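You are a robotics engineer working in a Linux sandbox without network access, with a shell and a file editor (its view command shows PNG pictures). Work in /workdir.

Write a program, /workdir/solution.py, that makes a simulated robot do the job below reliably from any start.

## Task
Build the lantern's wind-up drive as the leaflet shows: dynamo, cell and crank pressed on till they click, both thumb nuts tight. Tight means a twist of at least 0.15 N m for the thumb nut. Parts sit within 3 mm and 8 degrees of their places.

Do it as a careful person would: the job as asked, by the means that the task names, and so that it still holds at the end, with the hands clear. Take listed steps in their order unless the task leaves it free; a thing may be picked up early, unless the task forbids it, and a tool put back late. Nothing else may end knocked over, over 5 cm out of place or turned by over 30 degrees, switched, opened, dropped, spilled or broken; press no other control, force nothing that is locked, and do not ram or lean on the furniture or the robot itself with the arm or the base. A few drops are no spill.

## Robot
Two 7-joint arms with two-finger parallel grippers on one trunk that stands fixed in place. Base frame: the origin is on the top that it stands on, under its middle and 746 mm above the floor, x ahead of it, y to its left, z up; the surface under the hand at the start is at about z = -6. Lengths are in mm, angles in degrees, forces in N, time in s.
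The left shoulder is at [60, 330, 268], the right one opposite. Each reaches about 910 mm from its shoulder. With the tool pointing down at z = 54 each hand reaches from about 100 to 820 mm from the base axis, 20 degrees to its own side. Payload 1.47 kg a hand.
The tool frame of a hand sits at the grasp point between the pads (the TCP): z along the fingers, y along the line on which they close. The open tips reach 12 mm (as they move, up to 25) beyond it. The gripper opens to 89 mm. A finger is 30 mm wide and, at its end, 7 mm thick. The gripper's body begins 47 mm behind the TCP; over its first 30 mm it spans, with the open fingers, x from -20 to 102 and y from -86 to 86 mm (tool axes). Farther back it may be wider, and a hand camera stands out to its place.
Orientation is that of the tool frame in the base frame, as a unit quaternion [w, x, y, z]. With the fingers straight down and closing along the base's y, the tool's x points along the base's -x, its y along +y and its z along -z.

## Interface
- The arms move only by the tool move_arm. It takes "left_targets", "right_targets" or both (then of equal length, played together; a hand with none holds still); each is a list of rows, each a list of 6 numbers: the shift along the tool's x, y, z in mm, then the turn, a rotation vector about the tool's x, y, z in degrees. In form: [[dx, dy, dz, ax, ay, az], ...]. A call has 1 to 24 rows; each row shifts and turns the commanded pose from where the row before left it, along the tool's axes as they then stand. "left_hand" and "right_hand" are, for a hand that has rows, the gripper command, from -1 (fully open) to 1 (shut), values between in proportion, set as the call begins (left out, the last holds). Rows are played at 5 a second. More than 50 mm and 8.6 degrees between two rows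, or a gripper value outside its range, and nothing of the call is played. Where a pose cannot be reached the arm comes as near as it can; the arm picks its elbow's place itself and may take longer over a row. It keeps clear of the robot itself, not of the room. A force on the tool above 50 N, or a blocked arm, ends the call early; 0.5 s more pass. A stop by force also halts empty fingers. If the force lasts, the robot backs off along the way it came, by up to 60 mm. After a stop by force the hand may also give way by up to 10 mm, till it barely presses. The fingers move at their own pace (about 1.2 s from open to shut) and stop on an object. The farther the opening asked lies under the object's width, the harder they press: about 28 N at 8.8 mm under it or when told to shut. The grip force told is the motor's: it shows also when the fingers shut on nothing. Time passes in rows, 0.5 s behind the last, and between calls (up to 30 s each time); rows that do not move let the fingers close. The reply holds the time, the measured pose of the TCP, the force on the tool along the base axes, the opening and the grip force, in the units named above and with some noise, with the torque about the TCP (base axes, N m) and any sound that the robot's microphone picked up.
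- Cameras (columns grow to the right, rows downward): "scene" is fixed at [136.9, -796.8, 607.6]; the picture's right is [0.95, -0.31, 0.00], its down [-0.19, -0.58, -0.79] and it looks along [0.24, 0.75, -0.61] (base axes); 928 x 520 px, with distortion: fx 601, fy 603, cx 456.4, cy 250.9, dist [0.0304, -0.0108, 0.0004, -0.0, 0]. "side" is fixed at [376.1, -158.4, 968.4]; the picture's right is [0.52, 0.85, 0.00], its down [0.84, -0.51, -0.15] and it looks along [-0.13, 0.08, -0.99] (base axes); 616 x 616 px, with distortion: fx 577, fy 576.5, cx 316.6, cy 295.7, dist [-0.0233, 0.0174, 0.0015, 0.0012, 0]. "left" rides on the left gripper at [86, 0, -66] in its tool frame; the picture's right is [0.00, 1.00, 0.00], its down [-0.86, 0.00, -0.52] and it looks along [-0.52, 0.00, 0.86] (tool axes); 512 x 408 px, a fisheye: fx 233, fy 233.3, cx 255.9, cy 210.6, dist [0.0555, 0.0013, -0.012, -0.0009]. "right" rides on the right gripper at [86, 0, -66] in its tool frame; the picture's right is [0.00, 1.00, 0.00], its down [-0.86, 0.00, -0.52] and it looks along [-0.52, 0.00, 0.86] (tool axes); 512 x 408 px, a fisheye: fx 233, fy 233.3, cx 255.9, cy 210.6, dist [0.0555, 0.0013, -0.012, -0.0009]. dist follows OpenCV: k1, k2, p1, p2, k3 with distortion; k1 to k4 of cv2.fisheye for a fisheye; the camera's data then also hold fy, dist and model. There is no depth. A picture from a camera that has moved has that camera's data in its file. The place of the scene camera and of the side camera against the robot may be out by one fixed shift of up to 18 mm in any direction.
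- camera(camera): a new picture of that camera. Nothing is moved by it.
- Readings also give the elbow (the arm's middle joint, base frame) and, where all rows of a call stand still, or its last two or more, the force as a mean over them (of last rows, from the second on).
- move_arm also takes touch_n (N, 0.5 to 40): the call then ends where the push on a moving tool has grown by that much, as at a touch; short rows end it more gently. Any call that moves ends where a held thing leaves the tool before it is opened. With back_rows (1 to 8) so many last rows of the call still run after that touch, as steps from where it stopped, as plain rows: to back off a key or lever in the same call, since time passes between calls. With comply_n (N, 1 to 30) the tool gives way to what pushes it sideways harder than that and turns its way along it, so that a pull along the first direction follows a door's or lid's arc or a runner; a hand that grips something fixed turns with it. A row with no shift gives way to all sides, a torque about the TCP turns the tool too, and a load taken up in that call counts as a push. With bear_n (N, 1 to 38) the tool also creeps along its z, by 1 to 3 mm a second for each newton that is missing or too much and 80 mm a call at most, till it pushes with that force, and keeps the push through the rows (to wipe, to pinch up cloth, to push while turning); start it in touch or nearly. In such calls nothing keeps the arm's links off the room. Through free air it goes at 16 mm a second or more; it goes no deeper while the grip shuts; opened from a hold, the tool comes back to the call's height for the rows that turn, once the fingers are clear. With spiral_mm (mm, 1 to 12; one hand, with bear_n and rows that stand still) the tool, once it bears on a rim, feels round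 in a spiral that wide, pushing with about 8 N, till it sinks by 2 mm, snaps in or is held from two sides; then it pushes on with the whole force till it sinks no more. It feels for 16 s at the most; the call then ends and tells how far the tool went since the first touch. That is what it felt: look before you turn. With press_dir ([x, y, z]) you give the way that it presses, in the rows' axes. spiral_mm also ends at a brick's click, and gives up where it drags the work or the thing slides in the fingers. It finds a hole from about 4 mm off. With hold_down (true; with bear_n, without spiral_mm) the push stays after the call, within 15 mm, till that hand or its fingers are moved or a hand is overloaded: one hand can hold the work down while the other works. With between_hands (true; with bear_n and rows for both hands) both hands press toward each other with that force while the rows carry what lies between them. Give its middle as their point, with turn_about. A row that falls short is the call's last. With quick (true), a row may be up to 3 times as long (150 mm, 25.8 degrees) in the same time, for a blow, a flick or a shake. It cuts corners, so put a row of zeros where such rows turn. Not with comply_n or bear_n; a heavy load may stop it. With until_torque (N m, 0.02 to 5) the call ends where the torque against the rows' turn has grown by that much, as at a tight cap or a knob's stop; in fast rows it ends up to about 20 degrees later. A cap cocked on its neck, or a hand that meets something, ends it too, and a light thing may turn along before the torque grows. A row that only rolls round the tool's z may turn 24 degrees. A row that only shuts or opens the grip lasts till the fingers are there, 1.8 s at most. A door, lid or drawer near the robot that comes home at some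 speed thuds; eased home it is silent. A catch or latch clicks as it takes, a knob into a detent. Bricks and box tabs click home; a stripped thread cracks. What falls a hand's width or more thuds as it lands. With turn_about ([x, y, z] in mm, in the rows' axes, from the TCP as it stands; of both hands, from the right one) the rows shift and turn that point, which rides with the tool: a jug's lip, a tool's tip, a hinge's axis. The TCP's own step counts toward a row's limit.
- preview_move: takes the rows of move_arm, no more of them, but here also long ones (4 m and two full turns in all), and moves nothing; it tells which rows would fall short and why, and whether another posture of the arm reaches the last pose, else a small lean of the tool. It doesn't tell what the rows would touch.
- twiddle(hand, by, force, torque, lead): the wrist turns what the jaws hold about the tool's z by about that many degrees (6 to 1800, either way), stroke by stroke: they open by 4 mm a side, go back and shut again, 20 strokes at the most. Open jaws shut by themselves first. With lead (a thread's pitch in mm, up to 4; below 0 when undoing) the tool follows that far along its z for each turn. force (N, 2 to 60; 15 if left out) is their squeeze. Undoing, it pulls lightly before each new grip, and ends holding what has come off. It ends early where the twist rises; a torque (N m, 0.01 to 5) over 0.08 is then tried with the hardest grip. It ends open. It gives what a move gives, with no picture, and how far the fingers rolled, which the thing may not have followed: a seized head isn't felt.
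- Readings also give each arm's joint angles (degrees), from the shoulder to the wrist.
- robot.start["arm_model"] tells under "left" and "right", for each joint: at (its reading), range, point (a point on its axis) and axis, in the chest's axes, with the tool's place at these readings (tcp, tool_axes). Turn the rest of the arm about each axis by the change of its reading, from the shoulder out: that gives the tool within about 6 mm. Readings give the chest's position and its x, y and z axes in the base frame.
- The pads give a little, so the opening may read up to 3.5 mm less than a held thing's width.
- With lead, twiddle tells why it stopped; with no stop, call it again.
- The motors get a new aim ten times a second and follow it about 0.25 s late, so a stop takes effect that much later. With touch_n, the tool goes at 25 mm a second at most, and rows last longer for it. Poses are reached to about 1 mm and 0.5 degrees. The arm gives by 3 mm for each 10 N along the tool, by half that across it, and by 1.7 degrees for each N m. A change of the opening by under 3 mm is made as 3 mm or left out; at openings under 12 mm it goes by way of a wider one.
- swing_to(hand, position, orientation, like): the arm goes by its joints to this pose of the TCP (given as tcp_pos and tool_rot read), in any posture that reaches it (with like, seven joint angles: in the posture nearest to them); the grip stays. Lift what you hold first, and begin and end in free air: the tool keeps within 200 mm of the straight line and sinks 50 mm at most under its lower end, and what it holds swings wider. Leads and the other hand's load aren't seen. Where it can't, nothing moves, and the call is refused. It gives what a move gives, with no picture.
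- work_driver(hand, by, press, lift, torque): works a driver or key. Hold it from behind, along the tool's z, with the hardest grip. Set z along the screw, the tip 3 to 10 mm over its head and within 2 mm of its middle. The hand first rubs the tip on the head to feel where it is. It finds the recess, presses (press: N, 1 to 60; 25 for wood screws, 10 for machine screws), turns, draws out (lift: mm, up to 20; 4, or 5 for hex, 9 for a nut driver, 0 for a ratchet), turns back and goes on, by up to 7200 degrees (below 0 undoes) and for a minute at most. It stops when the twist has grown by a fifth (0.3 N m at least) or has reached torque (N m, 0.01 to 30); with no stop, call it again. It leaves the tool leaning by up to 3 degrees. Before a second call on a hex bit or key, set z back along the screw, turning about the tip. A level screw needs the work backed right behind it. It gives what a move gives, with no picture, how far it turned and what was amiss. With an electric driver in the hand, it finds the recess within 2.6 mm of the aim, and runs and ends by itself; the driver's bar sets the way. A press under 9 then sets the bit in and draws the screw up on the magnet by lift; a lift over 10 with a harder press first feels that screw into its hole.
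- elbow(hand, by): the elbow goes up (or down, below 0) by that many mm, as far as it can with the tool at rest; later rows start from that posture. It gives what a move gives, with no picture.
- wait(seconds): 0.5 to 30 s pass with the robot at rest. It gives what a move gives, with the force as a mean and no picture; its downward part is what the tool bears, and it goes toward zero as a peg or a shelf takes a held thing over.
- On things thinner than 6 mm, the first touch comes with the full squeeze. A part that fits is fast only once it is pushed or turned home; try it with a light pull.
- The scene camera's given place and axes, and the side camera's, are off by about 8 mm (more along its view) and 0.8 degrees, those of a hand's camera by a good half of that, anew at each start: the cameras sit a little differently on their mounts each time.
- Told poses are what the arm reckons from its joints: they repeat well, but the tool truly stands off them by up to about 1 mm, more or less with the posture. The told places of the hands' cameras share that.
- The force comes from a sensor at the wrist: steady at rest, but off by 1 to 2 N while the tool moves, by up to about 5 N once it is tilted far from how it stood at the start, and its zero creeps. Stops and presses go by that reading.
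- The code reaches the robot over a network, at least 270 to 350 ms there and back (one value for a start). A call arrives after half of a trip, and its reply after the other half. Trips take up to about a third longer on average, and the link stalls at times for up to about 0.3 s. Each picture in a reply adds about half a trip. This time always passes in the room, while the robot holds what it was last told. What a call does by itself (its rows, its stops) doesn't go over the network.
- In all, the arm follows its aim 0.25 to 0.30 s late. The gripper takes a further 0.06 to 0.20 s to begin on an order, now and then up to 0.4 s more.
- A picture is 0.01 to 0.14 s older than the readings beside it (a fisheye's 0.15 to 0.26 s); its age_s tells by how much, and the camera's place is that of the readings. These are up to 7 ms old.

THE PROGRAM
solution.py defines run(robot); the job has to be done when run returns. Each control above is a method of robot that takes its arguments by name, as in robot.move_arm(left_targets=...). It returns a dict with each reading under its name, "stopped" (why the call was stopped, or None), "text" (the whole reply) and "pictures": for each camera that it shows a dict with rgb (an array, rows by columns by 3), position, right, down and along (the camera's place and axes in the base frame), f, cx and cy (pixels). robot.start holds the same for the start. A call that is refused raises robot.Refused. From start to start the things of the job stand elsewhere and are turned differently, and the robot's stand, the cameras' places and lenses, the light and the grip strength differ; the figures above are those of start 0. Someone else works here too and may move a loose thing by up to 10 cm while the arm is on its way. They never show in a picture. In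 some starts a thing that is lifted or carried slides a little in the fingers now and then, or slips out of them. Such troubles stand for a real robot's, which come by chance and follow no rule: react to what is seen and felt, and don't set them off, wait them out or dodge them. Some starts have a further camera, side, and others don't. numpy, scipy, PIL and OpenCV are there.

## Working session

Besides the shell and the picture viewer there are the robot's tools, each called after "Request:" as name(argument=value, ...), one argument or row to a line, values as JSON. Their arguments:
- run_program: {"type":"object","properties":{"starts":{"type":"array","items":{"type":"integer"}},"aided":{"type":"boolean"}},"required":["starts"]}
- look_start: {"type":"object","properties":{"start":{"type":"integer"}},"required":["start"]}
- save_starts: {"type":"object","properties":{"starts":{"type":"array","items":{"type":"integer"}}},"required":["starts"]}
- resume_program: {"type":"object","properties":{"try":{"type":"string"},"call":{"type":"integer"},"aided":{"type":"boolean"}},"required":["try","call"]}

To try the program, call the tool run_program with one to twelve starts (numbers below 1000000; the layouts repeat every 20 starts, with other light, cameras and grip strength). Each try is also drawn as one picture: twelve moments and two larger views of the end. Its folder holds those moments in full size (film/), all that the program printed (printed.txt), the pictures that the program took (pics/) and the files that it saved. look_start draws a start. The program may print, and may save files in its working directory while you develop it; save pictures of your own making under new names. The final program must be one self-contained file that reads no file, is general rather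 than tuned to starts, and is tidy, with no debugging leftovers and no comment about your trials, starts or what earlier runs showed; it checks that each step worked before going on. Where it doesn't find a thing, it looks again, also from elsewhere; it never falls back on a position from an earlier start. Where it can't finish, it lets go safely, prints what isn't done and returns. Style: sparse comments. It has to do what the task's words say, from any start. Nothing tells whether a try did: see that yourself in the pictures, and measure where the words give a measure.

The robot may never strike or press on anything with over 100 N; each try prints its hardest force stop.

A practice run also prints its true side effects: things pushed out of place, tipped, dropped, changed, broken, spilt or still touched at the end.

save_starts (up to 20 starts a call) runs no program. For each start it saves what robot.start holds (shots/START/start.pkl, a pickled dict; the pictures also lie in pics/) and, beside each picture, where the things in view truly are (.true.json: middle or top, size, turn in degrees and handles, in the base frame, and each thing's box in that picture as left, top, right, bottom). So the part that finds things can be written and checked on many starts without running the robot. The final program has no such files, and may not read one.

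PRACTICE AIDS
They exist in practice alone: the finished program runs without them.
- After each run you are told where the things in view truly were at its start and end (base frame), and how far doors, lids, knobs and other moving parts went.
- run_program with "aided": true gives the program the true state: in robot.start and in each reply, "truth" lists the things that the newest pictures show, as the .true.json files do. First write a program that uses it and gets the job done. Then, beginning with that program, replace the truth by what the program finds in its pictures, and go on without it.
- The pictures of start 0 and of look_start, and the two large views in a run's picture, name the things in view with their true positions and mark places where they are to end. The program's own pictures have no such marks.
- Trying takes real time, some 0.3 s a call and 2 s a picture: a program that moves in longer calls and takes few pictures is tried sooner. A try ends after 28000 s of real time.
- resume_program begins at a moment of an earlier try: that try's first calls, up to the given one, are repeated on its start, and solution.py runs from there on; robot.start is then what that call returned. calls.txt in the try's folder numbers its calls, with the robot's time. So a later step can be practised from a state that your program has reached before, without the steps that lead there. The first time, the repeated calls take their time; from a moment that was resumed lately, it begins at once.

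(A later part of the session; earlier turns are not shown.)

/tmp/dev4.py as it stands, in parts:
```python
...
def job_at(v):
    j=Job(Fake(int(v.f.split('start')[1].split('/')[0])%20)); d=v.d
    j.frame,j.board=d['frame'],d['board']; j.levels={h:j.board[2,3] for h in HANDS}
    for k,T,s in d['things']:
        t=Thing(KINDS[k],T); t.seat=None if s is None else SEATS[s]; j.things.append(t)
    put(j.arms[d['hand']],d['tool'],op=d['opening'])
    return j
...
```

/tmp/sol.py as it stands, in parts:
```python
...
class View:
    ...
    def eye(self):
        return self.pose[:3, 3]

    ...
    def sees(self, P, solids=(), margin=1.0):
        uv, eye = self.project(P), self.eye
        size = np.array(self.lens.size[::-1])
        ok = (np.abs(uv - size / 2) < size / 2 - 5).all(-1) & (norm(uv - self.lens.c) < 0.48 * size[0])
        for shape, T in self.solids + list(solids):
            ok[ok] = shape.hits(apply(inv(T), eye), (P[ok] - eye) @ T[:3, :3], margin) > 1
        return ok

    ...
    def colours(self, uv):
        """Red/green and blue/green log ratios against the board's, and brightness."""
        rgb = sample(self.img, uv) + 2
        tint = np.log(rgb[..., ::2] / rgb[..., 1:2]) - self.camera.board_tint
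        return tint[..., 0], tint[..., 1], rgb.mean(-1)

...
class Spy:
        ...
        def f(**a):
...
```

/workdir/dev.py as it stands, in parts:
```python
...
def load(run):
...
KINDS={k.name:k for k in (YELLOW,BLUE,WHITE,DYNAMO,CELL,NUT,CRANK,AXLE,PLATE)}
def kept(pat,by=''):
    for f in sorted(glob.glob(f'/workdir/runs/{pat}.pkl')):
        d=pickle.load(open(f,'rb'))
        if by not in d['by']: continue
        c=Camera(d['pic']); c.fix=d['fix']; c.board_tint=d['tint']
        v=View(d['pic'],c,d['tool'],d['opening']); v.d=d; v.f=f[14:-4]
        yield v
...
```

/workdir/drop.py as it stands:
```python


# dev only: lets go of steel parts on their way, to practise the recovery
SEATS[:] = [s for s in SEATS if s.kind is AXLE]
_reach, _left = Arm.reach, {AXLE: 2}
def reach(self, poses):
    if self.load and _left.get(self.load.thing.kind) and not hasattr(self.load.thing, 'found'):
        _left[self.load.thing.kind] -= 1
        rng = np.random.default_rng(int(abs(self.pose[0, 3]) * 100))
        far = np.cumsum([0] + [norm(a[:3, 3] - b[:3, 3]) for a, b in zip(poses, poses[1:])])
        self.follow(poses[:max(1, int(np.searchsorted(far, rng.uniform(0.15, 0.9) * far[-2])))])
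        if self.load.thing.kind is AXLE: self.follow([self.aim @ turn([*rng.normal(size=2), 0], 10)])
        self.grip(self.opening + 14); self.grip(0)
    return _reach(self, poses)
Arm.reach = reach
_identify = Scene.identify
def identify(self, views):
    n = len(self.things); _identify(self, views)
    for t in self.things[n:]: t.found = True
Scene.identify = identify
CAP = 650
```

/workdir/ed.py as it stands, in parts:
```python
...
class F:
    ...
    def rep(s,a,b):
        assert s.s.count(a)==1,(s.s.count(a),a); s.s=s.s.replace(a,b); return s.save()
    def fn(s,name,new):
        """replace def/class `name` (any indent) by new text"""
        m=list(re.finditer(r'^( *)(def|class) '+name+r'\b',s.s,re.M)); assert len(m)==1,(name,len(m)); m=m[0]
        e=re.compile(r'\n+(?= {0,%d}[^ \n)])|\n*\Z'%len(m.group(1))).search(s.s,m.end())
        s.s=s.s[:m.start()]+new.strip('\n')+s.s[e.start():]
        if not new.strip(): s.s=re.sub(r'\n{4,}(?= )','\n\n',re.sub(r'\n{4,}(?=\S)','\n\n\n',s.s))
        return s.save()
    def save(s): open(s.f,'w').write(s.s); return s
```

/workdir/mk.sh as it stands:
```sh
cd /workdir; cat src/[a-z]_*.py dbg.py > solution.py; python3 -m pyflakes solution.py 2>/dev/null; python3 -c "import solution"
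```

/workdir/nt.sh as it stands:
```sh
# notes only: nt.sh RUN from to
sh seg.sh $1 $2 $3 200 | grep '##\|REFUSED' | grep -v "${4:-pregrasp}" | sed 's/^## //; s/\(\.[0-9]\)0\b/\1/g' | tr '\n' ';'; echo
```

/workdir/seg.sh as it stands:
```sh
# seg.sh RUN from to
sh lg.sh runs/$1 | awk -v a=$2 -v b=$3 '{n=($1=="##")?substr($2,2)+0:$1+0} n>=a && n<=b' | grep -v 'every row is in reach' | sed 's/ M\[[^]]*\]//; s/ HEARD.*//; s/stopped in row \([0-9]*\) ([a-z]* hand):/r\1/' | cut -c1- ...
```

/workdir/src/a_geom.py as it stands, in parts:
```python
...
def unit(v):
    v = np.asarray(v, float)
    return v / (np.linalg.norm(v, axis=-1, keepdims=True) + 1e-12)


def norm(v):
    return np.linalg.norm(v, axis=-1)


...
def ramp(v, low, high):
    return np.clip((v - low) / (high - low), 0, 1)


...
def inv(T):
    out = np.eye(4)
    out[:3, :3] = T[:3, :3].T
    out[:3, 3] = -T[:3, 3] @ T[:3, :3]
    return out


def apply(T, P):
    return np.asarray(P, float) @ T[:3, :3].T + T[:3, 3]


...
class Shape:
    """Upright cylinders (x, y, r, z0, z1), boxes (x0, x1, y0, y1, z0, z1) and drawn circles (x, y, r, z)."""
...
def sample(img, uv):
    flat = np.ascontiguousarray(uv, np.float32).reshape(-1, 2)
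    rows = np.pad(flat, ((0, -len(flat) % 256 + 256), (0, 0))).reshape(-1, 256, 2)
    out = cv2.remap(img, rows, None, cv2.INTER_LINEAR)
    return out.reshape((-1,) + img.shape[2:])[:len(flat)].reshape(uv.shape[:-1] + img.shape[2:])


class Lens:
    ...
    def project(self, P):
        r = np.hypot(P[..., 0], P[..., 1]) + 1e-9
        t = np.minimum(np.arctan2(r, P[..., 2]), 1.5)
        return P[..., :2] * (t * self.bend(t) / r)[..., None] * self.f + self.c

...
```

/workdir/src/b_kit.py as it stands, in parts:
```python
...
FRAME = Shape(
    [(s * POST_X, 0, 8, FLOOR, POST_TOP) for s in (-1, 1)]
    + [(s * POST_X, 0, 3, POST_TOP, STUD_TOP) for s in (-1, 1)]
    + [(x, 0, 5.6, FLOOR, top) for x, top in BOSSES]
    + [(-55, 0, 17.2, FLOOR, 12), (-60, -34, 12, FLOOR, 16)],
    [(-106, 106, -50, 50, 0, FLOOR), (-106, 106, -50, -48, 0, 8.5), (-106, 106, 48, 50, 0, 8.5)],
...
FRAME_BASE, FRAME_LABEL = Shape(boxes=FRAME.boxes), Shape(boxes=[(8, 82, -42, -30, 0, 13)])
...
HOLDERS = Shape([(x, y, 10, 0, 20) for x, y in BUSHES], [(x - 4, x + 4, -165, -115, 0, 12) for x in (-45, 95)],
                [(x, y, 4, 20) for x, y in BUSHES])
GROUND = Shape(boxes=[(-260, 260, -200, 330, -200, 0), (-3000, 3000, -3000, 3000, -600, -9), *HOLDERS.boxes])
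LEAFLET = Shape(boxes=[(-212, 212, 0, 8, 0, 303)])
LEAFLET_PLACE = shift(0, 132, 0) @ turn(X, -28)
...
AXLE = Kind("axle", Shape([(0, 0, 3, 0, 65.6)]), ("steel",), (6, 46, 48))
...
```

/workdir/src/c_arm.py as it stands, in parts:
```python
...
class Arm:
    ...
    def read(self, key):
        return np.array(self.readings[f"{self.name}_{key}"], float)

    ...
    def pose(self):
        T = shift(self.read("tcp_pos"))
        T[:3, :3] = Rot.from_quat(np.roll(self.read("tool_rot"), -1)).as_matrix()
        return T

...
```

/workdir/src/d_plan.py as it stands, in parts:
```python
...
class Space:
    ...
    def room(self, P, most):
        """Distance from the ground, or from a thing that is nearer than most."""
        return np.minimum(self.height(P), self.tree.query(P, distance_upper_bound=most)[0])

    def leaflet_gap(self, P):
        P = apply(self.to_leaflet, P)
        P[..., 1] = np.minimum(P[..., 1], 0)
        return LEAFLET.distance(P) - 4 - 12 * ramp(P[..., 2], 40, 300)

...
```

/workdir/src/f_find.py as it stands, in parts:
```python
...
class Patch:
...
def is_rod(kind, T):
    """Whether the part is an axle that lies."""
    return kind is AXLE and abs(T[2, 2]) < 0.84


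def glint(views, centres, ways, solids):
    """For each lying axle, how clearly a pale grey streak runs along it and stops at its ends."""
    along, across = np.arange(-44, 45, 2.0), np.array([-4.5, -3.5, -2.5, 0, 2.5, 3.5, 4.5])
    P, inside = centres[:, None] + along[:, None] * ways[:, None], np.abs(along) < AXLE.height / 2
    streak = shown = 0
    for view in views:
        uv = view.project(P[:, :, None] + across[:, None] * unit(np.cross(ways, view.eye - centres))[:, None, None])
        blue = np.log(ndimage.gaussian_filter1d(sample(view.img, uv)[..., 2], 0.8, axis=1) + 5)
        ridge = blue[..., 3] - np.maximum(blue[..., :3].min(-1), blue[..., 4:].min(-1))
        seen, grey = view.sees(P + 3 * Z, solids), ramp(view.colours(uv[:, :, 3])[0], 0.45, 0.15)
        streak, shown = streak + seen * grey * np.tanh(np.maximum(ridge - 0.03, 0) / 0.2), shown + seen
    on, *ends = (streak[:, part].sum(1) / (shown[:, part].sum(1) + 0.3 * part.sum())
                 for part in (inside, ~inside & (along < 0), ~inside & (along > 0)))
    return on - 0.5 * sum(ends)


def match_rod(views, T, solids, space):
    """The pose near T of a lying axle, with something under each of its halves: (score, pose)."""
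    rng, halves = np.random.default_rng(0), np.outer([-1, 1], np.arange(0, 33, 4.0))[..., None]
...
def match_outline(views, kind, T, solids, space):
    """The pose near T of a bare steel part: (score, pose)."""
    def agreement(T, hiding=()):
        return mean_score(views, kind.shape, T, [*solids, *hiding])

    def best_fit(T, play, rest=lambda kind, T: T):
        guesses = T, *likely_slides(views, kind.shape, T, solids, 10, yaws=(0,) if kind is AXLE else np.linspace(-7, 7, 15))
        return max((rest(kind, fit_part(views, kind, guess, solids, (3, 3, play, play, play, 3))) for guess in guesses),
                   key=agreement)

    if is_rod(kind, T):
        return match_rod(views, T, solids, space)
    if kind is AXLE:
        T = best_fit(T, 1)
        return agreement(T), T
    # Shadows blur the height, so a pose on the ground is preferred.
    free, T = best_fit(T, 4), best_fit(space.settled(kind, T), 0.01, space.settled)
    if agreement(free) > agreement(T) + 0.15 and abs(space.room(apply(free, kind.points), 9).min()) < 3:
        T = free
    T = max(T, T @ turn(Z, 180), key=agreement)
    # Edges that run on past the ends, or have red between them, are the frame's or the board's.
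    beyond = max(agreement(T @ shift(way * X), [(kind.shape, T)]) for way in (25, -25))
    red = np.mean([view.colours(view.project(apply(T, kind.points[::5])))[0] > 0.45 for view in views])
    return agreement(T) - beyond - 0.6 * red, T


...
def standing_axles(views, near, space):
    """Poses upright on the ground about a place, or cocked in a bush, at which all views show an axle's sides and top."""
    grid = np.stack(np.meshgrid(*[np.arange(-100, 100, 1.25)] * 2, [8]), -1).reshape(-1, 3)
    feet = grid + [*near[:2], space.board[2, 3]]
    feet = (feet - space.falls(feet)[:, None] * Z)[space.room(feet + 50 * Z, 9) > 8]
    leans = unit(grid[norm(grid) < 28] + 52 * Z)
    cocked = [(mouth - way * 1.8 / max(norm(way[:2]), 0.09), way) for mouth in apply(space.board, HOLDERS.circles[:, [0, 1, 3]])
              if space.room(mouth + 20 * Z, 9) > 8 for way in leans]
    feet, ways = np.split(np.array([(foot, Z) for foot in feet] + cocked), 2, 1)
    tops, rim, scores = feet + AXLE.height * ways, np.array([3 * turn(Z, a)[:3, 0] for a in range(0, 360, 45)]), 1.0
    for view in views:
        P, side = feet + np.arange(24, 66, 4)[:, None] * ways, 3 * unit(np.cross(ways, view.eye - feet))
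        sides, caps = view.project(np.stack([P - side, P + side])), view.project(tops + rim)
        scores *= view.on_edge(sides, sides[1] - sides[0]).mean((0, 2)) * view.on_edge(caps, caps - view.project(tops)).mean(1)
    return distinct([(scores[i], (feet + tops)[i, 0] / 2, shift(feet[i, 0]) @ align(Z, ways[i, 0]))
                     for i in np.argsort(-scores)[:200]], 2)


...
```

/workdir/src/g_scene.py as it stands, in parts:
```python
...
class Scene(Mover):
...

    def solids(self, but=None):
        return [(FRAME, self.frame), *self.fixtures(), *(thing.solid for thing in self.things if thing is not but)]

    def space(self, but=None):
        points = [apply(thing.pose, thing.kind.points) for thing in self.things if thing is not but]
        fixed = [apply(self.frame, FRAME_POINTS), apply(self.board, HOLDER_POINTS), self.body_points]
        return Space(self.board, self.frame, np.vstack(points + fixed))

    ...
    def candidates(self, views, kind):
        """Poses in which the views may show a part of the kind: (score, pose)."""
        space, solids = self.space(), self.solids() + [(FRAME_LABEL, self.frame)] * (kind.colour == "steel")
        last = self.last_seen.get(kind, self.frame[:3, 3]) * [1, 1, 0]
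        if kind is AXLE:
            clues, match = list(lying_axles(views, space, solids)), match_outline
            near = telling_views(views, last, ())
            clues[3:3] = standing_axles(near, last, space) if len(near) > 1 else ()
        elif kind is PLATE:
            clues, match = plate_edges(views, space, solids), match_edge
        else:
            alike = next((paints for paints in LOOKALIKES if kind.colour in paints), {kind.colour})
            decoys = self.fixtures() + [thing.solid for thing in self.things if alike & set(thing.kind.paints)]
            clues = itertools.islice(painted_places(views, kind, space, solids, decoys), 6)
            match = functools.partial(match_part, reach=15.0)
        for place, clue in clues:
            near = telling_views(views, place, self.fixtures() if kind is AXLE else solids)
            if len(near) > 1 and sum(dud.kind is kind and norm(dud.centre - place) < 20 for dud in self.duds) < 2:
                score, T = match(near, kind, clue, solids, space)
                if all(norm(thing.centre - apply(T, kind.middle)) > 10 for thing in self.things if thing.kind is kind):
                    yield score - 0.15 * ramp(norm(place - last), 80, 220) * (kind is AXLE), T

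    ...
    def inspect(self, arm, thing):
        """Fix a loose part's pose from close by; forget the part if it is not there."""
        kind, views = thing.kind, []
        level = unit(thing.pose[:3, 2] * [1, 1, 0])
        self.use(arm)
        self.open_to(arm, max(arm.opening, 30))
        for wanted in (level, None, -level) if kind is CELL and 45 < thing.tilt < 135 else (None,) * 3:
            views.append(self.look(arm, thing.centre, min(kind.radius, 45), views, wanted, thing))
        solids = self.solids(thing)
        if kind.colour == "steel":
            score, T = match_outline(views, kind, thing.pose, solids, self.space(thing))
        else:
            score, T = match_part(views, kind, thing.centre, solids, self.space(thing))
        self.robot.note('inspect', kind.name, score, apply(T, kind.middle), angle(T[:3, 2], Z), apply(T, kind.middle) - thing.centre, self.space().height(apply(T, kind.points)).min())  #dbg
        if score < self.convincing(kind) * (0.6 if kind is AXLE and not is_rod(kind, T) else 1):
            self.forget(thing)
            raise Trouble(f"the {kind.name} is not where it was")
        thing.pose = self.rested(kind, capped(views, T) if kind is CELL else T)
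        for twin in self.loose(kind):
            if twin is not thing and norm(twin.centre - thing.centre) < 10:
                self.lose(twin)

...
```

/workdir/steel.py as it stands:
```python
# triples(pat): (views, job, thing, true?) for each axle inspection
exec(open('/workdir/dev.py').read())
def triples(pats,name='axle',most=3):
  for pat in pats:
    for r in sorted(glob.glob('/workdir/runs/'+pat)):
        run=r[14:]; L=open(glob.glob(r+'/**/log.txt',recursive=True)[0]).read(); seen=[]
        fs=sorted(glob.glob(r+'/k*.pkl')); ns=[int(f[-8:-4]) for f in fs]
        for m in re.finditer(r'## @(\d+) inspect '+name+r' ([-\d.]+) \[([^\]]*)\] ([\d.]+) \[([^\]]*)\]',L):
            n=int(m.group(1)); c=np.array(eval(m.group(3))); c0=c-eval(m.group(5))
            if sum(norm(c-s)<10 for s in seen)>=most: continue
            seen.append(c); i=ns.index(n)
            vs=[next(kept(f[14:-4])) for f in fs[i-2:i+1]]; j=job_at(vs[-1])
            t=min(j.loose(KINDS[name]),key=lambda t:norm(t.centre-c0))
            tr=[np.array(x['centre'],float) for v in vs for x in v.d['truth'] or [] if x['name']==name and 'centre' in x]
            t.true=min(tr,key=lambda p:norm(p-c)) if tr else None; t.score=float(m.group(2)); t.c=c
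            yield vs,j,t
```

```bash
cd /workdir && sh mk.sh; cp -r src src_v5a; for s in 100 101 102 103 105 106 111; do echo "== $s"; sh nt.sh 016_start$s 95 700 'frame\|pregrasp\|seated\|down' | sed 's/axle //g; s/\([0-9]\.[0-9]\)[0-9]\([],]\)/\1\2/g; s/@[0-9]* //g' | tr ';' '\n' | grep -v 'lean 0.0 0.0 left 0.0\|^inspect.* 0\.[0-9]* \[.*\] [01]\.[0-9]* \[' | tr '\n' ';' | cut -c1-1500; echo; done
```

```text
== 100
TROUBLE the slipped out;identify 0.71 [[375.7,-71.6,16.7],90.0];inspect 0.71 [376.6,-71.4,17.6] 88.51 [0.8,0.2,1.0] 0.18;plan right False [5.9,5.6,0.7] lean 0.0 0.0 left 90.0 [0.0,0.0,70.0] 6;inspect 0.63 [364.7,-367.5,10.6] 90.11 [0.2,-0.9,-2.5] -0.01;plan right True [2.7,0.0,0.9] lean 28.0 62.0 left 0.0 [0.0,0.0,60.0] 6;under -0.07;entry [-0.4,-0.7,20.2] [-0.1,0.0,-0.2];TROUBLE the slipped out;identify 0.6 [[283.8,-49.8,11.6],90.6];inspect 0.76 [285.2,-49.6,11.0] 89.88 [1.3,0.1,0.4] 0.52;plan right False [2.9,1.8,0.8] lean 36.0 36.0 left 90.0 [0.0,0.0,6.0] 6;under 0.08;inspect 0.6 [323.1,-369.0,10.6] 90.07 [-1.2,0.5,-1.7] 0.05;plan right True [2.7,0.0,1.4] lean 28.0 62.0 left 0.0 [0.0,0.0,60.0] 6;under -0.1;entry [0.2,-0.5,29.7] [-0.1,-0.1,0.0];entry [0.0,0.2,39.9] [-0.4,0.0,-0.3];;

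== 101
TROUBLE the slipped out;identify 0.35 [[438.9,137.0,11.5],85.8];inspect 0.6 [437.5,135.4,13.0] 83.17 [-1.3,-1.5,1.5] -0.03;TROUBLE the slipped out;identify 0.83 [[246.0,43.5,14.9],79.7];identify 0.41 [[369.3,27.9,15.9],77.6];inspect 0.84 [245.6,42.0,15.2] 79.18 [-0.4,-1.4,0.3] -0.11;plan left False [1.1,0.1,2.6] lean 0.82 10.0 left 90.0 [0.0,0.0,30.0] 6;inspect 0.72 [262.9,119.9,9.3] 90.34 [-0.6,-3.6,-6.2] -0.02;plan left True [2.7,0.5,0.8] lean 28.0 62.0 left 0.0 [0.0,0.0,48.0] 6;under 0.21;entry [0.1,-0.1,22.2] [-0.1,0.1,-0.0];push [0.2,-0.0,7.0] [-0.1,0.1,-0.2];inspect 0.42 [370.9,35.6,15.6] 78.45 [1.5,7.7,-0.3] -0.11;plan left False [1.1,1.3,2.8] lean 1.55 10.0 left 90.0 [0.0,0.0,30.0] 6;TROUBLE the slipped out;identify 0.59 [[309.0,72.5,9.2],89.9];inspect 0.84 [309.4,72.4,9.2] 89.98 [0.3,-0.1,0.0] -0.01;plan left True [3.8,8.9,0.1] lean 55.0 35.0 left 0.0 [0.0,0.0,60.0] 6;under 0.39;entry [0.5,0.7,30.0] [-0.3,-0.0,0.0];entry [-0.0,-0.4,41.8] [0.1,0.2,0.0];push [-0.2,0.1,22.9] [0.1,0.2,0.0];;

== 102
plan left True [2.0,0.1,0.1] lean 10.0 10.0 left 0.0 [0.0,0.0,51.7] 6;TROUBLE the slipped out;identify 0.49 [[242.8,112.5,9.9],90.1];inspect 0.29 [243.2,111.8,9.9] 89.99 [0.4,-0.7,0.0] 0.04;TROUBLE the is not where it was;identify 0.34 [[242.7,113.0,9.8],89.9];inspect 0.35 [244.1,110.4,9.9] 89.98 [1.4,-2.6,0.0] 0.08;plan left True [2.7,0.0,0.6] lean 28.0 62.0 left 0.0 [0.0,0.0,60.0] 6;under 0.39;entry [-0.2,-0.5,19.5] [0.1,-0.0,-0.3];plan left True [3.0,0.2,0.1] lean 20.0 20.0 left 0.0 [0.0,0.0,52.3] 6;TROUBLE the slipped out;identify 0.7 [[229.7,5.0,10.0],90.2];inspect 0.56 [230.4,5.4,10.2] 90.05 [0.6,0.3,0.0] -0.0;plan right True [2.7,0.3,2.4] lean 28.0 62.0 left 0.0 [0.0,0.0,48.0] 6;under -0.07;entry [0.1,-0.2,29.1] [0.0,0.1,-0.1];plan left True [3.0,0.2,1.0] lean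 20.0 20.0 left 0.0 [0.0,0.0,52.3] 6;entry [-0.0,-0.2,41.3] [0.0,-0.0,-0.1];push [-0.0,0.1,22.5] [0.0,-0.0,-0.1];;

== 103
TROUBLE the slipped out;identify 0.33 [[319.2,-7.9,32.3],0.8];TROUBLE the slipped out;identify 0.67 [[272.8,3.0,2.2],89.9];inspect 0.85 [274.4,0.9,2.2] 89.88 [1.5,-2.0,0.0] -0.01;plan right True [3.8,6.9,2.1] lean 55.0 35.0 left 0.0 [0.0,0.0,30.0] 6;under 0.52;entry [-0.5,0.4,21.3] [-0.0,-0.3,0.3];push [-0.4,0.5,12.6] [-0.1,-0.1,0.2];entry [0.0,-0.2,28.9] [0.3,-0.1,0.0];TROUBLE the has moved;TROUBLE the fingers missed the axle;identify 0.61 [[251.3,-13.0,2.2],90.0];inspect 0.69 [252.6,-15.2,2.2] 90.0 [1.3,-2.1,0.0] 0.03;plan right True [3.8,7.6,0.3] lean 55.0 35.0 left 0.0 [0.0,0.0,60.0] 6;under 0.01;entry [0.1,-0.0,39.4] [0.0,-0.0,0.1];;

== 105
TROUBLE the slipped out;identify 0.56 [[379.3,-47.4,8.8],88.9];inspect 0.73 [379.1,-47.4,9.3] 88.04 [-0.1,0.0,1.0] -0.01;plan right True [2.9,5.7,1.6] lean 36.0 54.0 left 0.0 [0.0,0.0,54.0] 6;under 0.13;entry [-0.0,0.4,23.7] [-0.0,-0.1,-0.3];push [0.1,0.2,23.6] [-0.0,-0.2,-0.1];probe [0.6,-0.4,23.5] [-0.0,0.0,-0.0];push [1.2,-0.5,24.3] [-0.1,-0.3,-0.1];probe [-0.9,-1.0,23.4] [0.3,-0.0,-0.1];push [-0.1,-0.5,20.4] [0.3,-0.0,-0.1];TROUBLE the slipped out;identify 0.23 [[242.6,93.6,32.2],0.0];entry [0.1,0.4,32.1] [-0.1,-0.2,0.0];push [0.2,-0.0,21.0] [-0.1,-0.2,0.0];identify 0.69 [[285.8,-37.9,2.3],90.2];inspect 0.29 [286.8,-38.0,2.2] 89.91 [0.9,-0.1,0.0] 0.06;TROUBLE the is not where it was;identify 0.22 [[287.0,-38.6,2.2],90.0];inspect 0.44 [286.5,-37.7,2.2] 89.77 [-0.4,0.8,0.0] -0.04;plan right True [3.3,0.4,0.8] lean 45.0 45.0 left 0.0 [0.0,0.0,60.0] 6;under 0.18;entry [-0.3,-0.3,39.7] [0.0,0.0,0.0];;

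== 106
TROUBLE the slipped out;identify 0.62 [[296.3,92.4,4.4],89.5];inspect 0.55 [296.5,90.3,4.6] 89.65 [0.1,-2.0,0.1] 0.02;plan left True [2.7,1.7,0.6] lean 28.0 62.0 left 0.0 [0.0,0.0,54.0] 6;under 0.04;entry [0.1,0.0,20.2] [0.0,0.0,-0.0];TROUBLE the slipped out;identify 0.4 [[346.2,-29.3,4.4],90.0];inspect 0.68 [345.0,-31.2,4.4] 89.95 [-1.2,-1.9,-0.0] -0.01;plan left True [6.4,2.3,0.0] lean 55.0 35.0 left 0.0 [0.0,0.0,60.0] 6;under -0.2;entry [0.1,0.4,29.7] [0.1,0.0,0.3];entry [0.2,-0.2,39.3] [-0.2,0.3,-0.0];;

== 111
TROUBLE the slipped out;identify 0.27 [[280.8,33.6,6.2],89.9];inspect 0.41 [280.2,33.4,6.2] 89.98 [-0.5,-0.2,0.0] -0.01;plan left True [2.7,0.5,0.5] lean 28.0 62.0 left 0.0 [0.0,0.0,60.0] 6;under 0.21;entry [-0.3,-0.3,19.6] [0.2,0.0,-0.1];plan left True [2.0,0.0,0.0] lean 10.0 10.0 left 0.0 [0.0,0.0,51.7] 6;TROUBLE the slipped out;identify 0.48 [[319.9,190.1,6.2],88.2];inspect 0.51 [319.8,190.8,6.2] 89.68 [-0.1,0.7,-0.0] -0.11;noway left 10.86;noway left 11.01;noway left 13.19;noway left 13.22;noway left 13.36;noway left 13.79;plan right True [2.7,7.6,1.4] lean 28.0 62.0 left 0.0 [0.0,0.0,54.0] 6;under 0.24;entry [0.4,0.3,29.8] [-0.2,0.1,0.0];entry [-0.0,-0.1,41.3] [-0.2,0.1,0.0];push [-0.5,0.3,21.2] [-0.0,0.0,0.1];;
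```

```bash
cd /workdir && sh nt.sh 016_start108 95 700 'frame\|seated\|down' | sed 's/axle //g; s/\([0-9]\.[0-9]\)[0-9]\([],]\)/\1\2/g'; cat tr.py | head -5
```

```text
@96 inspect 0.65 [267.2,150.5,38.3] 0.13 [-0.6,0.2,-0.3] -0.33;@100 plan left True [0.0,0.0,0.0] lean 0.0 0.0 left 0.0 [0.0,0.0,50.0] 6;@101 pregrasp 70 0.73 [0.5,-0.3,-0.0];@110 TROUBLE the slipped out;@127 identify 0.36 [[403.8,98.0,44.7],0.1];@136 inspect 0.7 [270.9,195.1,37.8] 0.13 [-0.1,-0.0,-0.8] -0.82;@139 plan left True [0.0,0.6,0.0] lean 0.0 0.0 left 0.0 [0.0,0.0,50.0] 6;@140 pregrasp 70 0.66 [0.0,0.0,-0.0];@149 TROUBLE the slipped out;@166 identify 0.75 [[264.9,178.8,8.6],89.8];@175 inspect 0.57 [265.4,178.4,8.6] 89.98 [0.4,-0.4,0.0] 0.07;@179 plan left False [2.4,2.1,1.4] lean 10.0 10.0 left 90.0 [0.0,0.0,6.0] 6;@183 under 0.12;@187 TROUBLE the slipped out;@204 identify 0.38 [[550.5,191.6,38.6],0.2];@213 inspect 0.66 [274.0,240.3,37.7] 0.37 [-0.3,0.1,-0.8] -0.91;@217 plan left True [2.0,0.0,0.1] lean 10.0 10.0 left 0.0 [0.0,0.0,51.7] 6;@218 pregrasp 70 0.74 [0.0,-0.3,-0.0];@224 TROUBLE the slipped out;@241 identify 0.48 [[397.0,150.8,11.6],84.6];@250 inspect 0.74 [397.2,150.9,11.6] 84.67 [0.1,0.0,-0.0] -0.07;@253 plan left False [0.3,0.6,1.3] lean 5.33 0.0 left 90.0 [0.0,0.0,33.0] 6;@257 under 0.28;@275 inspect 0.56 [451.0,182.3,8.6] 89.96 [0.0,-2.2,-2.9] -0.01;@278 plan left True [2.7,0.1,1.2] lean 28.0 62.0 left 0.0 [0.0,0.0,48.0] 6;@282 under 0.34;@293 entry [-0.1,-0.1,19.7] [-0.1,-0.0,-0.0];@307 inspect 0.23 [405.2,99.1,44.7] 0.02 [1.4,1.0,0.0] 0.08;@316 inspect 0.32 [546.9,183.1,38.8] 1.12 [-3.5,-8.5,0.2] 0.19;@323 plan right True [4.0,2.2,0.1] lean 30.0 30.0 left 0.0 [0.0,0.0,53.5] 6;@324 pregrasp 85 0.01 [0.0,0.0,-0.0];@324 TROUBLE the has moved;@346 identify 0.34 [[293.0,79.5,11.8],95.6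];@355 inspect 0.15 [292.8,79.8,11.7] 84.41 [-0.1,0.3,-0.0] -0.02;@355 TROUBLE the is not where it was;@371 identify 0.29 [[295.5,75.0,11.8],95.7];@381 inspect 0.21 [302.0,71.3,15.0] 78.51 [6.5,-3.7,3.1] -0.06;@381 TROUBLE the is not where it was;@396 identify 0.26 [[291.3,82.0,16.7],75.2];@405 inspect 0.23 [286.8,87.4,16.2] 76.33 [-4.5,5.3,-0.6] -0.14;@405 TROUBLE the is not where it was;@420 identify 0.17 [[500.4,187.7,8.6],89.9];@430 inspect 0.6 [501.2,187.0,8.6] 89.95 [0.8,-0.7,-0.0] 0.02;@433 plan left True [3.3,0.8,0.5] lean 45.0 45.0 left 0.0 [0.0,0.0,60.0] 6;@437 under 0.07;@448 entry [-0.1,0.2,29.7] [-0.1,-0.0,-0.1];@451 push [0.1,0.3,0.9] [0.1,0.1,0.0];@466 inspect 0.18 [549.7,174.8,38.4] 0.23 [2.7,-8.2,-0.0] 0.06;@466 TROUBLE the is not where it was;@485 identify 0.18 False;@494 identify 0.27 [[288.8,85.4,17.4],77.4];@504 inspect 0.14 [281.3,94.0,13.1] 98.01 [-7.5,8.5,-4.2] 0.03;@504 TROUBLE the is not where it was;@522 identify 0.47 [[545.4,174.4,9.2],88.6];@531 inspect 0.64 [545.3,176.3,10.5] 86.33 [-0.0,1.9,1.9] -0.02;@531 TROUBLE no way to take hold of the axle;@546 identify 0.46 [[545.4,175.1,8.9],89.2];@555 inspect 0.63 [545.5,176.3,10.4] 86.72 [0.1,1.2,1.7] -0.01;@555 TROUBLE no way to take hold of the axle;@570 identify 0.18 [[830.2,436.5,-0.3],90.1];@579 inspect 0.12 [829.3,436.1,-0.2] 90.17 [-0.8,-0.3,0.0] -0.02;@579 TROUBLE the is not where it was;@595 identify 0.18 False;@604 identify 0.18 False;@618 identify 0.18 False;@629 identify 0.34 [[333.8,57.9,8.6],89.8];@641 inspect 0.63 [333.7,57.7,8.7] 89.88 [-0.0,-0.1,0.0] 0.07;@645 noway left 4.98;@648 noway left 5.35;
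# usage: tr.py RUNDIR name [minmove] : prints the true track of things when they change
import pickle,glob,sys,numpy as np
last={}
for f in sorted(glob.glob(f'/workdir/runs/{sys.argv[1]}/k*.pkl')):
    d=pickle.load(open(f,'rb'))
```

```bash
cd /workdir && cat >> dev.py <<'EOF'
def last3(run,n,k=3):
    fs=[f for f in sorted(glob.glob(f'/workdir/runs/{run}/k*.pkl')) if int(f[-8:-4])<=n]
    return [next(kept(f[14:-4])) for f in fs[-k:]]
def crop(v,p,px=200,k=1.6,text=''):
    c=v.project(np.array(p,float)); A=np.array([[k,0,px/2-k*c[0]],[0,k,px/2-k*c[1]]]); im=cv2.warpAffine(v.d['pic']['rgb'],A,(px,px),flags=cv2.INTER_CUBIC)
    cv2.circle(im,(px//2,px//2),2,(255,0,255)); cv2.putText(im,text or v.f[9:],(3,12),0,0.4,(255,255,0)); return im
def sheet(cols,f='/tmp/a.png'):
    from PIL import Image
    Image.fromarray(np.hstack([np.vstack(c) for c in cols])).save(f)
EOF
cat > /tmp/s.py <<'EOF'
exec(open('dev.py').read())
sheet([[crop(v,p) for v in last3('016_start'+s,n)] for s,n,p in (('108',127,(404,98,45)),('108',204,(550,191,38)),('108',355,(293,80,12)),('108',531,(545,176,10)),('103',125,(319,-8,32)),('102',135,(243,112,10)))])
EOF
python3 - < /tmp/s.py; python3 tr.py 016_start108 axle 5 | tail -30 | cut -c1-150; sh nt.sh 016_start103 100 130 | cut -c1-400;  sh nt.sh 016_start102 100 140 | cut -c1-500
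```

```text
6 axle [274.0, 240.0, 39.0] -94.0 0; 6 axle [271.0, 195.0, 39.0] -94.0 0; 6 axle [267.0, 150.0, 39.0] -94.0 0; 118 axle [333.0, 56.0, 9.0] 149.0 90; 1
@100 TROUBLE the axle slipped out;@111 frame 0.53 [0.06,0.22] 0.2;@120 identify axle 0.33 [[319.27,-7.93,32.33],0.86];
@107 TROUBLE the axle slipped out;@116 frame 0.5 [0.29,-0.11] -0.01;@125 identify axle 0.49 [[242.85,112.59,9.97],90.12];@134 inspect axle 0.29 [243.25,111.83,9.94] 89.99 [0.4,-0.76,0.0] 0.04;@134 TROUBLE the axle is not where it was;@140 frame 0.53 [0.06,-0.35] -0.18;
```

View /tmp/a.png

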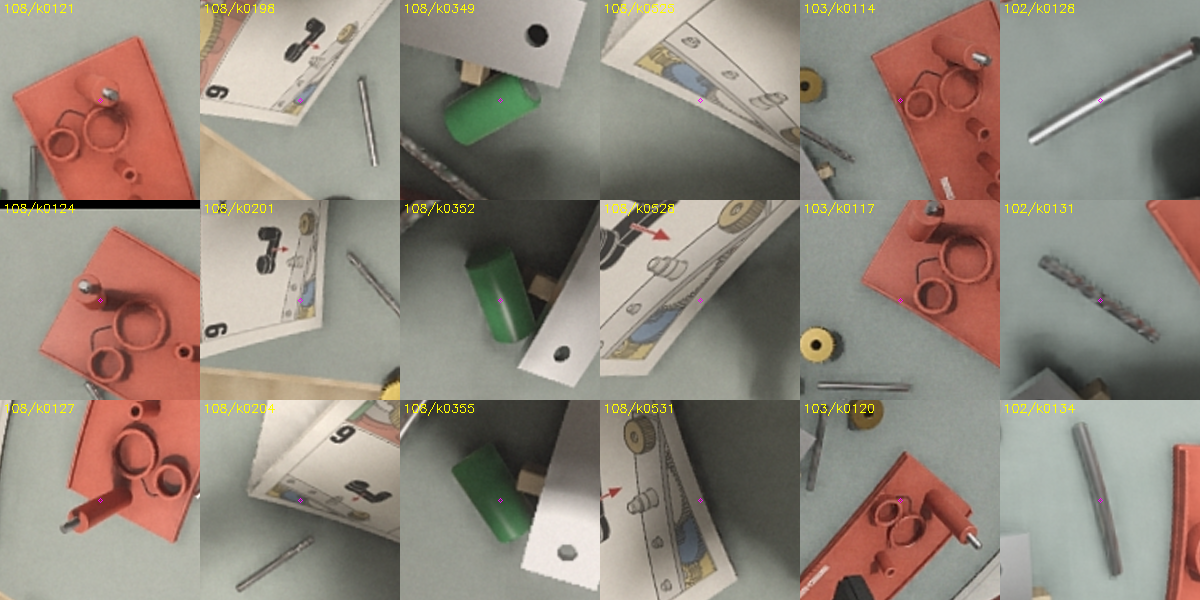

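```bash
cd /workdir && cat > rodset.py <<'EOF'
exec(open('dev.py').read())
def rodlib(run):
    lib={}
    for f in sorted(glob.glob(f'/workdir/runs/{run}/k*.pkl')):
        d=pickle.load(open(f,'rb'))
        for x in d['truth'] or []:
            if x['name']=='axle' and 'centre' in x and 50<x['tilt']<130:
                for k,T,s in d['things']:
                    e=norm(apply(T,AXLE.middle)-x['centre'])
                    if k=='axle' and abs(T[2,2])<.6 and e<lib.get(tuple(x['centre']),(3.5,))[0]: lib[tuple(x['centre'])]=(e,T)
    return lib
EOF
cat > /tmp/s.py <<'EOF'
exec(open('rodset.py').read())
rows=[]
for r in sorted(glob.glob('/workdir/runs/016_*')):
    run=r[14:]; lib=rodlib(run)
    for v in kept(run+'/k*','look_'):
        for x in v.d['truth'] or []:
            if x['name']=='axle' and tuple(x.get('centre',())) in lib:
                T=lib[tuple(x['centre'])][1]; c=apply(T,AXLE.middle); P=apply(T,np.outer(range(6,60,2),Z))
                if norm(v.eye-c)>420 or v.sees(P+3*Z,[(FRAME,v.d['frame']),(HOLDERS,v.d['board'])]+[(KINDS[k].shape,U) for k,U,_ in v.d['things'] if k!='axle']).mean()<.9: continue
                uv=v.project(P[:,None]+np.arange(-7,7.1,1)[:,None]*unit(np.cross(T[:3,2],v.eye-c)))
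                red,blue,light=v.colours(uv); rows.append((norm(v.eye-c),red.mean(0),blue.mean(0),np.log(light).mean(0),red.std(0),np.log(light).std(0),v.f))
print(len(rows)); pickle.dump(rows,open('/tmp/rows.pkl','wb'))
for d,red,blue,L,rs,ls,f in rows[::9]:
    g=lambda a:' '.join('%d'%round(100*x) for x in a)
    print(f[9:12],int(d),'L',g((L-L[[0,-1]].max())[1:-1]),'| R',g(red[1::2]),'| B',g(blue[1::3]),'| sd',g(rs[[1,7]]),g(ls[[1,7]]))
EOF
python3 - < /tmp/s.py
```

```text
210
100 256 L -2 -3 -5 -6 -3 8 15 0 -29 -50 -57 -57 -46 | R 56 52 36 16 31 52 52 | B -5 -3 2 -2 -5 | sd 10 3 33 39
100 126 L -50 -88 -85 -45 -38 -42 0 42 9 -22 -22 -17 -11 | R 3 8 6 7 6 9 9 | B -3 -3 2 -7 -14 | sd 1 1 8 4
101 170 L -18 13 30 39 40 32 17 -13 -23 -17 -11 -6 -3 | R 28 14 8 15 21 21 22 | B -1 1 0 -1 -2 | sd 17 15 14 11
101 137 L -7 -15 -21 -25 -18 27 60 70 63 58 40 -12 -18 | R 15 12 9 7 6 6 6 | B -1 0 0 2 0 | sd 22 1 10 3
102 285 L 0 -2 -6 -10 0 14 4 -22 -34 -27 -16 -10 -7 | R 0 1 3 6 5 1 0 | B 0 1 2 0 0 | sd 0 1 3 7
102 250 L -1 -1 -3 -11 -23 -20 -10 -20 -32 -24 -13 -8 -7 | R 0 0 1 5 6 2 0 | B 0 1 2 0 0 | sd 0 1 2 12
102 178 L -1 -1 -4 -15 -22 8 30 8 -20 -16 -6 -4 -2 | R 0 1 4 5 3 0 0 | B 0 1 3 0 0 | sd 0 1 3 6
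103 289 L -3 -6 -8 -4 11 35 60 67 46 15 -2 -4 -3 | R 0 2 4 5 4 1 0 | B 0 0 3 1 -1 | sd 1 1 4 5
103 211 L -5 -11 -10 3 15 24 43 56 41 6 -13 -11 -6 | R 1 2 8 11 10 4 1 | B 0 -1 -1 -2 -1 | sd 3 4 19 11
103 284 L -12 -12 -13 -16 -8 14 32 26 2 -16 -13 -5 -1 | R 0 1 4 5 4 1 -1 | B 1 1 2 0 0 | sd 1 1 7 6
105 146 L -13 -26 -44 -44 -42 -31 -8 11 11 -7 -16 -12 -7 | R 67 64 44 13 24 59 65 | B -9 -5 0 -5 -9 | sd 3 3 27 16
105 182 L -1 -2 -2 -4 -8 -16 -24 -30 -29 -26 -25 -17 -11 | R -1 -1 0 5 12 10 0 | B 0 0 2 0 0 | sd 1 1 8 14
105 276 L 0 -2 -9 -23 -25 -8 -2 -21 -43 -32 -15 -7 -5 | R 0 0 3 6 3 1 0 | B 0 1 3 1 0 | sd 0 1 1 3
106 288 L -2 -3 -5 2 15 15 -7 -22 -27 -28 -22 -12 -4 | R 0 1 4 5 3 0 0 | B 1 2 3 0 0 | sd 0 1 6 3
106 177 L -3 -6 -10 -18 -13 16 42 41 22 12 9 4 -1 | R 0 0 1 5 9 7 18 | B 0 -1 2 0 -2 | sd 1 1 31 27
108 357 L -11 -16 -23 -33 -41 -33 -10 10 10 0 -4 -2 -1 | R 0 0 2 4 3 2 0 | B 0 0 3 2 0 | sd 0 1 4 4
108 274 L -1 -2 -7 -20 -27 -33 -45 -52 -65 -90 -89 -56 -25 | R 0 2 6 8 6 3 0 | B 0 0 0 -2 0 | sd 0 5 2 4
108 216 L -10 -22 -50 -63 -52 -50 -52 -42 -32 -21 -4 0 0 | R -1 -1 1 6 5 1 0 | B 0 -2 0 0 0 | sd 0 2 2 10
108 329 L -9 -14 -21 -32 -41 -42 -29 -13 -9 -12 -9 -3 0 | R 0 0 3 6 4 1 0 | B 0 0 1 1 0 | sd 0 2 4 5
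108 282 L -14 -25 -34 -38 -40 -32 -17 -19 -26 -14 -5 -2 -1 | R 0 1 5 6 4 1 0 | B 0 0 2 0 0 | sd 0 1 3 6
108 142 L -46 -55 -68 -69 -70 -54 -1 4 -38 -16 -5 -4 -2 | R 0 0 6 6 5 0 0 | B -1 -1 3 0 0 | sd 1 1 21 7
108 392 L -45 -48 -52 -57 -62 -59 -51 -38 -23 -9 -2 0 0 | R 26 25 24 16 5 0 -1 | B -3 -3 -1 0 0 | sd 31 13 32 10
108 345 L -29 -30 -28 -20 -4 8 8 -4 -15 -15 -10 -6 -3 | R 5 8 8 5 2 -1 -1 | B -2 -2 0 -2 -2 | sd 9 1 14 11
111 141 L -54 -67 -64 -36 -15 -9 21 15 -5 -9 -7 -5 -3 | R 1 5 12 7 2 0 0 | B 0 -1 3 1 0 | sd 1 1 37 32
```

```bash
cd /workdir && cat > /tmp/e.py <<'EOF'
from ed import F
f=F('f_find.py')
f.fn('glint','''
def glint(views, centres, ways, solids):
    """For each lying axle, how clearly a steel-grey streak, by its light or its tint, runs along it and stops at its ends."""
    along, across = np.arange(-44, 45, 2.0), np.array([-5.5, -4, -2.5, 0, 2.5, 4, 5.5])
    P, inside = centres[:, None] + along[:, None] * ways[:, None], np.abs(along) < AXLE.height / 2
    streak = shown = 0
    for view in views:
        uv = view.project(P[:, :, None] + across[:, None] * unit(np.cross(ways, view.eye - centres))[:, None, None])
        red, blue = ndimage.gaussian_filter1d([view.colours(uv)[0], np.log(sample(view.img, uv)[..., 2] + 5)], 0.8, axis=2)
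        light = blue[..., 3] - np.maximum(blue[..., :3].min(-1), blue[..., 4:].min(-1))
        tint = np.maximum(red[..., 3] - red[..., ::6].max(-1), (red[..., ::6].min(-1) - red[..., 3]) / 4)
        cues = np.tanh(np.maximum([(light - 0.03) / 0.2, (tint - 0.008) / 0.03], 0))
        seen, grey = view.sees(P + 3 * Z, solids), ramp(red[..., 3], 0.4, 0.15) * ramp(red[..., 3], 0, 0.03)
        streak, shown = streak + seen * grey * (1 - (1 - 0.7 * cues).prod(0)), shown + seen
    on, *ends = (streak[:, part].sum(1) / (shown[:, part].sum(1) + 0.3 * part.sum())
                 for part in (inside, ~inside & (along < 0), ~inside & (along > 0)))
    return on - 0.5 * sum(ends)
''')
f.rep('''    if is_rod(kind, T):
        return match_rod''','''    def redness(T):
        P = apply(T, kind.points[::5])
        return np.mean([(view.colours(view.project(P))[0] > 0.45) & view.sees(P, solids) for view in views])

    if is_rod(kind, T):
        return match_rod''')
f.rep('return agreement(T), T','return agreement(T) - 0.4 * redness(T), T')
f.rep('''    red = np.mean([view.colours(view.project(apply(T, kind.points[::5])))[0] > 0.45 for view in views])
    return agreement(T) - beyond - 0.6 * red, T''','''    return agreement(T) - beyond - 0.6 * redness(T), T''')
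f.rep('[space.room(feet + 50 * Z, 9) > 8]','[(space.room(feet + 50 * Z, 9) > 8) & (space.leaflet_gap(feet) > 3)]')
g=F('g_scene.py')
g.rep('''        space, solids = self.space(), self.solids() + [(FRAME_LABEL, self.frame)] * (kind.colour == "steel")
''','''        space, prints = self.space(), [(FRAME_LABEL, self.frame), (LEAFLET_MARGIN, self.board @ LEAFLET_PLACE)]
        solids = self.solids() + prints * (kind.colour == "steel")
''')
g.rep('match_outline(views, kind, thing.pose, solids, self.space(thing))','match_outline(views, kind, thing.pose, solids + self.prints(), self.space(thing))')
g.rep('''        space, prints = self.space(), [(FRAME_LABEL, self.frame), (LEAFLET_MARGIN, self.board @ LEAFLET_PLACE)]
        solids = self.solids() + prints * (kind.colour == "steel")
''','''        space, solids = self.space(), self.solids() + self.prints() * (kind.colour == "steel")
''')
g.rep('''    def solids(self''','''    def prints(self):
        """Where pale print could pass for steel."""
        return [(FRAME_LABEL, self.frame), (LEAFLET_MARGIN, self.board @ LEAFLET_PLACE)]

    def solids(self''')
g.rep('solids + self.prints(), self.space(thing))','solids, self.space(thing))')
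F('b_kit.py').rep('LEAFLET = Shape(boxes=[(-212, 212, 0, 8, 0, 303)])','LEAFLET, LEAFLET_MARGIN = Shape(boxes=[(-212, 212, 0, 8, 0, 303)]), Shape(boxes=[(-220, 220, -9, 8, -5, 310)])')
EOF
python3 - < /tmp/e.py
cat > idset.py <<'EOF'
exec(open('steel.py').read())
def searches(pats=('013_*','016_*')):
  for r in sorted(sum((glob.glob('/workdir/runs/'+p) for p in pats),[])):
    L=open(glob.glob(r+'/**/log.txt',recursive=True)[0]).read()
    for m in list(re.finditer(r'@(\d+) identify axle',L))[:2 if '013' in r else 14]:
        vs=last3(r[14:],int(m.group(1))); j=job_at(vs[-1])
        tr={tuple(x['centre']) for v in vs for x in v.d['truth'] or [] if x['name']=='axle' and 'centre' in x}
        tr=[np.array(p,float) for p in tr]
        j.things=[t for t in j.things if t.kind is not AXLE or t.seat or abs(apply(inv(j.board),t.centre)[1]+140)<3 or any(norm(t.centre-p)<4 for p in tr)]
        tr=[p for p in tr if all(norm(t.centre-p)>8 for t in j.things if t.kind is AXLE)]
        yield vs,j,tr
EOF
cat > idtest.py <<'EOF'
exec(open('idset.py').read())
for i,(vs,j,tr) in enumerate(searches(sys.argv[2:] or ('013_*','016_*'))):
        if i%2!=int(sys.argv[1]): continue
        o=[]; j.last_seen[AXLE]=np.mean([v.eye-v.pose[:3,2]*v.eye[2]/v.pose[2,2]*.5 for v in vs],0) if not tr else tr[0]*[1,1,0]+[15,10,80]
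        for sc,T in j.candidates(vs,AXLE):
            e=min([norm(p-apply(T,AXLE.middle)) for p in tr]+[99])
            o.append(('%s%.2f%s '%('S' if abs(T[2,2])>.84 else '',sc,'*' if e<4 else '(%d)'%e if e<25 else '')).replace('0.','') if sc>0.17 or e<4 else '')
        print(vs[-1].f[1:3]+':'+vs[-1].f[9:].replace('k0',''),len(tr),''.join(o),end='| ',flush=True)
EOF
(OMP_NUM_THREADS=1 timeout 500 python3 idtest.py 0 > /tmp/o2 2>&1 &) ; OMP_NUM_THREADS=1 timeout 500 python3 idtest.py 1; sleep 20; cat /tmp/o2
```

```text
13:100/125 1 28(21) S51* S48* | 13:101/162 1 70* 70* S21 | 13:102/165 1 63* 58* 65* 18 17 54(4) | 13:103/160 1 S52* | 13:104/163 2 56* S12* 31 26(22) | 13:105/162 2 17 S56* | 13:106/136 1 S64* S36 | 13:107/127 1 30 20 S70* 31 22 | 13:108/165 2 56(8) 56* 56(8) 56* 59* 28 | 13:109/160 1 S38* | 13:110/130 1 S54* | 13:111/161 1 70* 53(8) S22 | 16:100/212 1 51* | 16:101/171 2 67* 59(4) 45(8) | 16:101/266 1 66* 53(6) S18 | 16:102/149 1 63* S24 | 16:103/120 1 57* 57* | 16:103/297 1 67* 22 19 S30 68* 20 | 16:105/208 1 58* 19 19 | 16:105/297 1 60* 18 60* | 16:106/197 1 56* 56* S25 S24 | 16:108/166 2 52* 57* 49(6) 34(8) | 16:108/241 3 59* 59* S20 49* 43* 24(18) 46* 49* | 16:108/371 2 47* 44* 47* 47* 42* 47* | 16:108/420 2 49* 45(6) 45* S19 45* 44* | 16:108/494 1 31(4) | 16:108/546 1 | 16:108/595 1 30(4) 30* 28(14) | 16:111/194 1 48* 41 39 42 35(20) | 13:100/115 1 19 17 S54* S31 17 | 13:101/123 1 67* 66* | 13:102/124 1 68* 20 18 S34 20 67* | 13:103/117 1 67* 65* 67* | 13:104/121 1 28 S21* | 13:105/117 1 S24* | 13:106/122 1 S61* | 13:107/118 1 19 S64* | 13:108/125 1 53(5) 52* 55* | 13:109/118 1 58* 58* 58* | 13:110/121 1 S40(6) | 13:111/122 1 71* 71* S22 S21 | 16:100/117 1 69* 68* 68* S19 | 16:101/121 1 52* 52* S27 52* | 16:101/171 2 67* 59(4) 45(8) | 16:102/125 1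 65* 27 27 23 30 24 | 16:102/223 1 72* 53(22) 17 | 16:103/167 2 67* 59* 65* 59* | 16:105/118 1 61* 23 | 16:105/272 1 71* 23 36(19) | 16:106/123 1 68* 68* | 16:108/127 1 48* 48(8) | 16:108/204 2 50* 40* S17 42(5) | 16:108/346 2 43* 47(7) 47(8) 49* 47(7) 43* | 16:108/396 2 46* 46(8) 46* 46(7) 46(9) | 16:108/485 1 | 16:108/522 1 | 16:108/570 1 | 16:111/122 1 59* 26 24 | 
```

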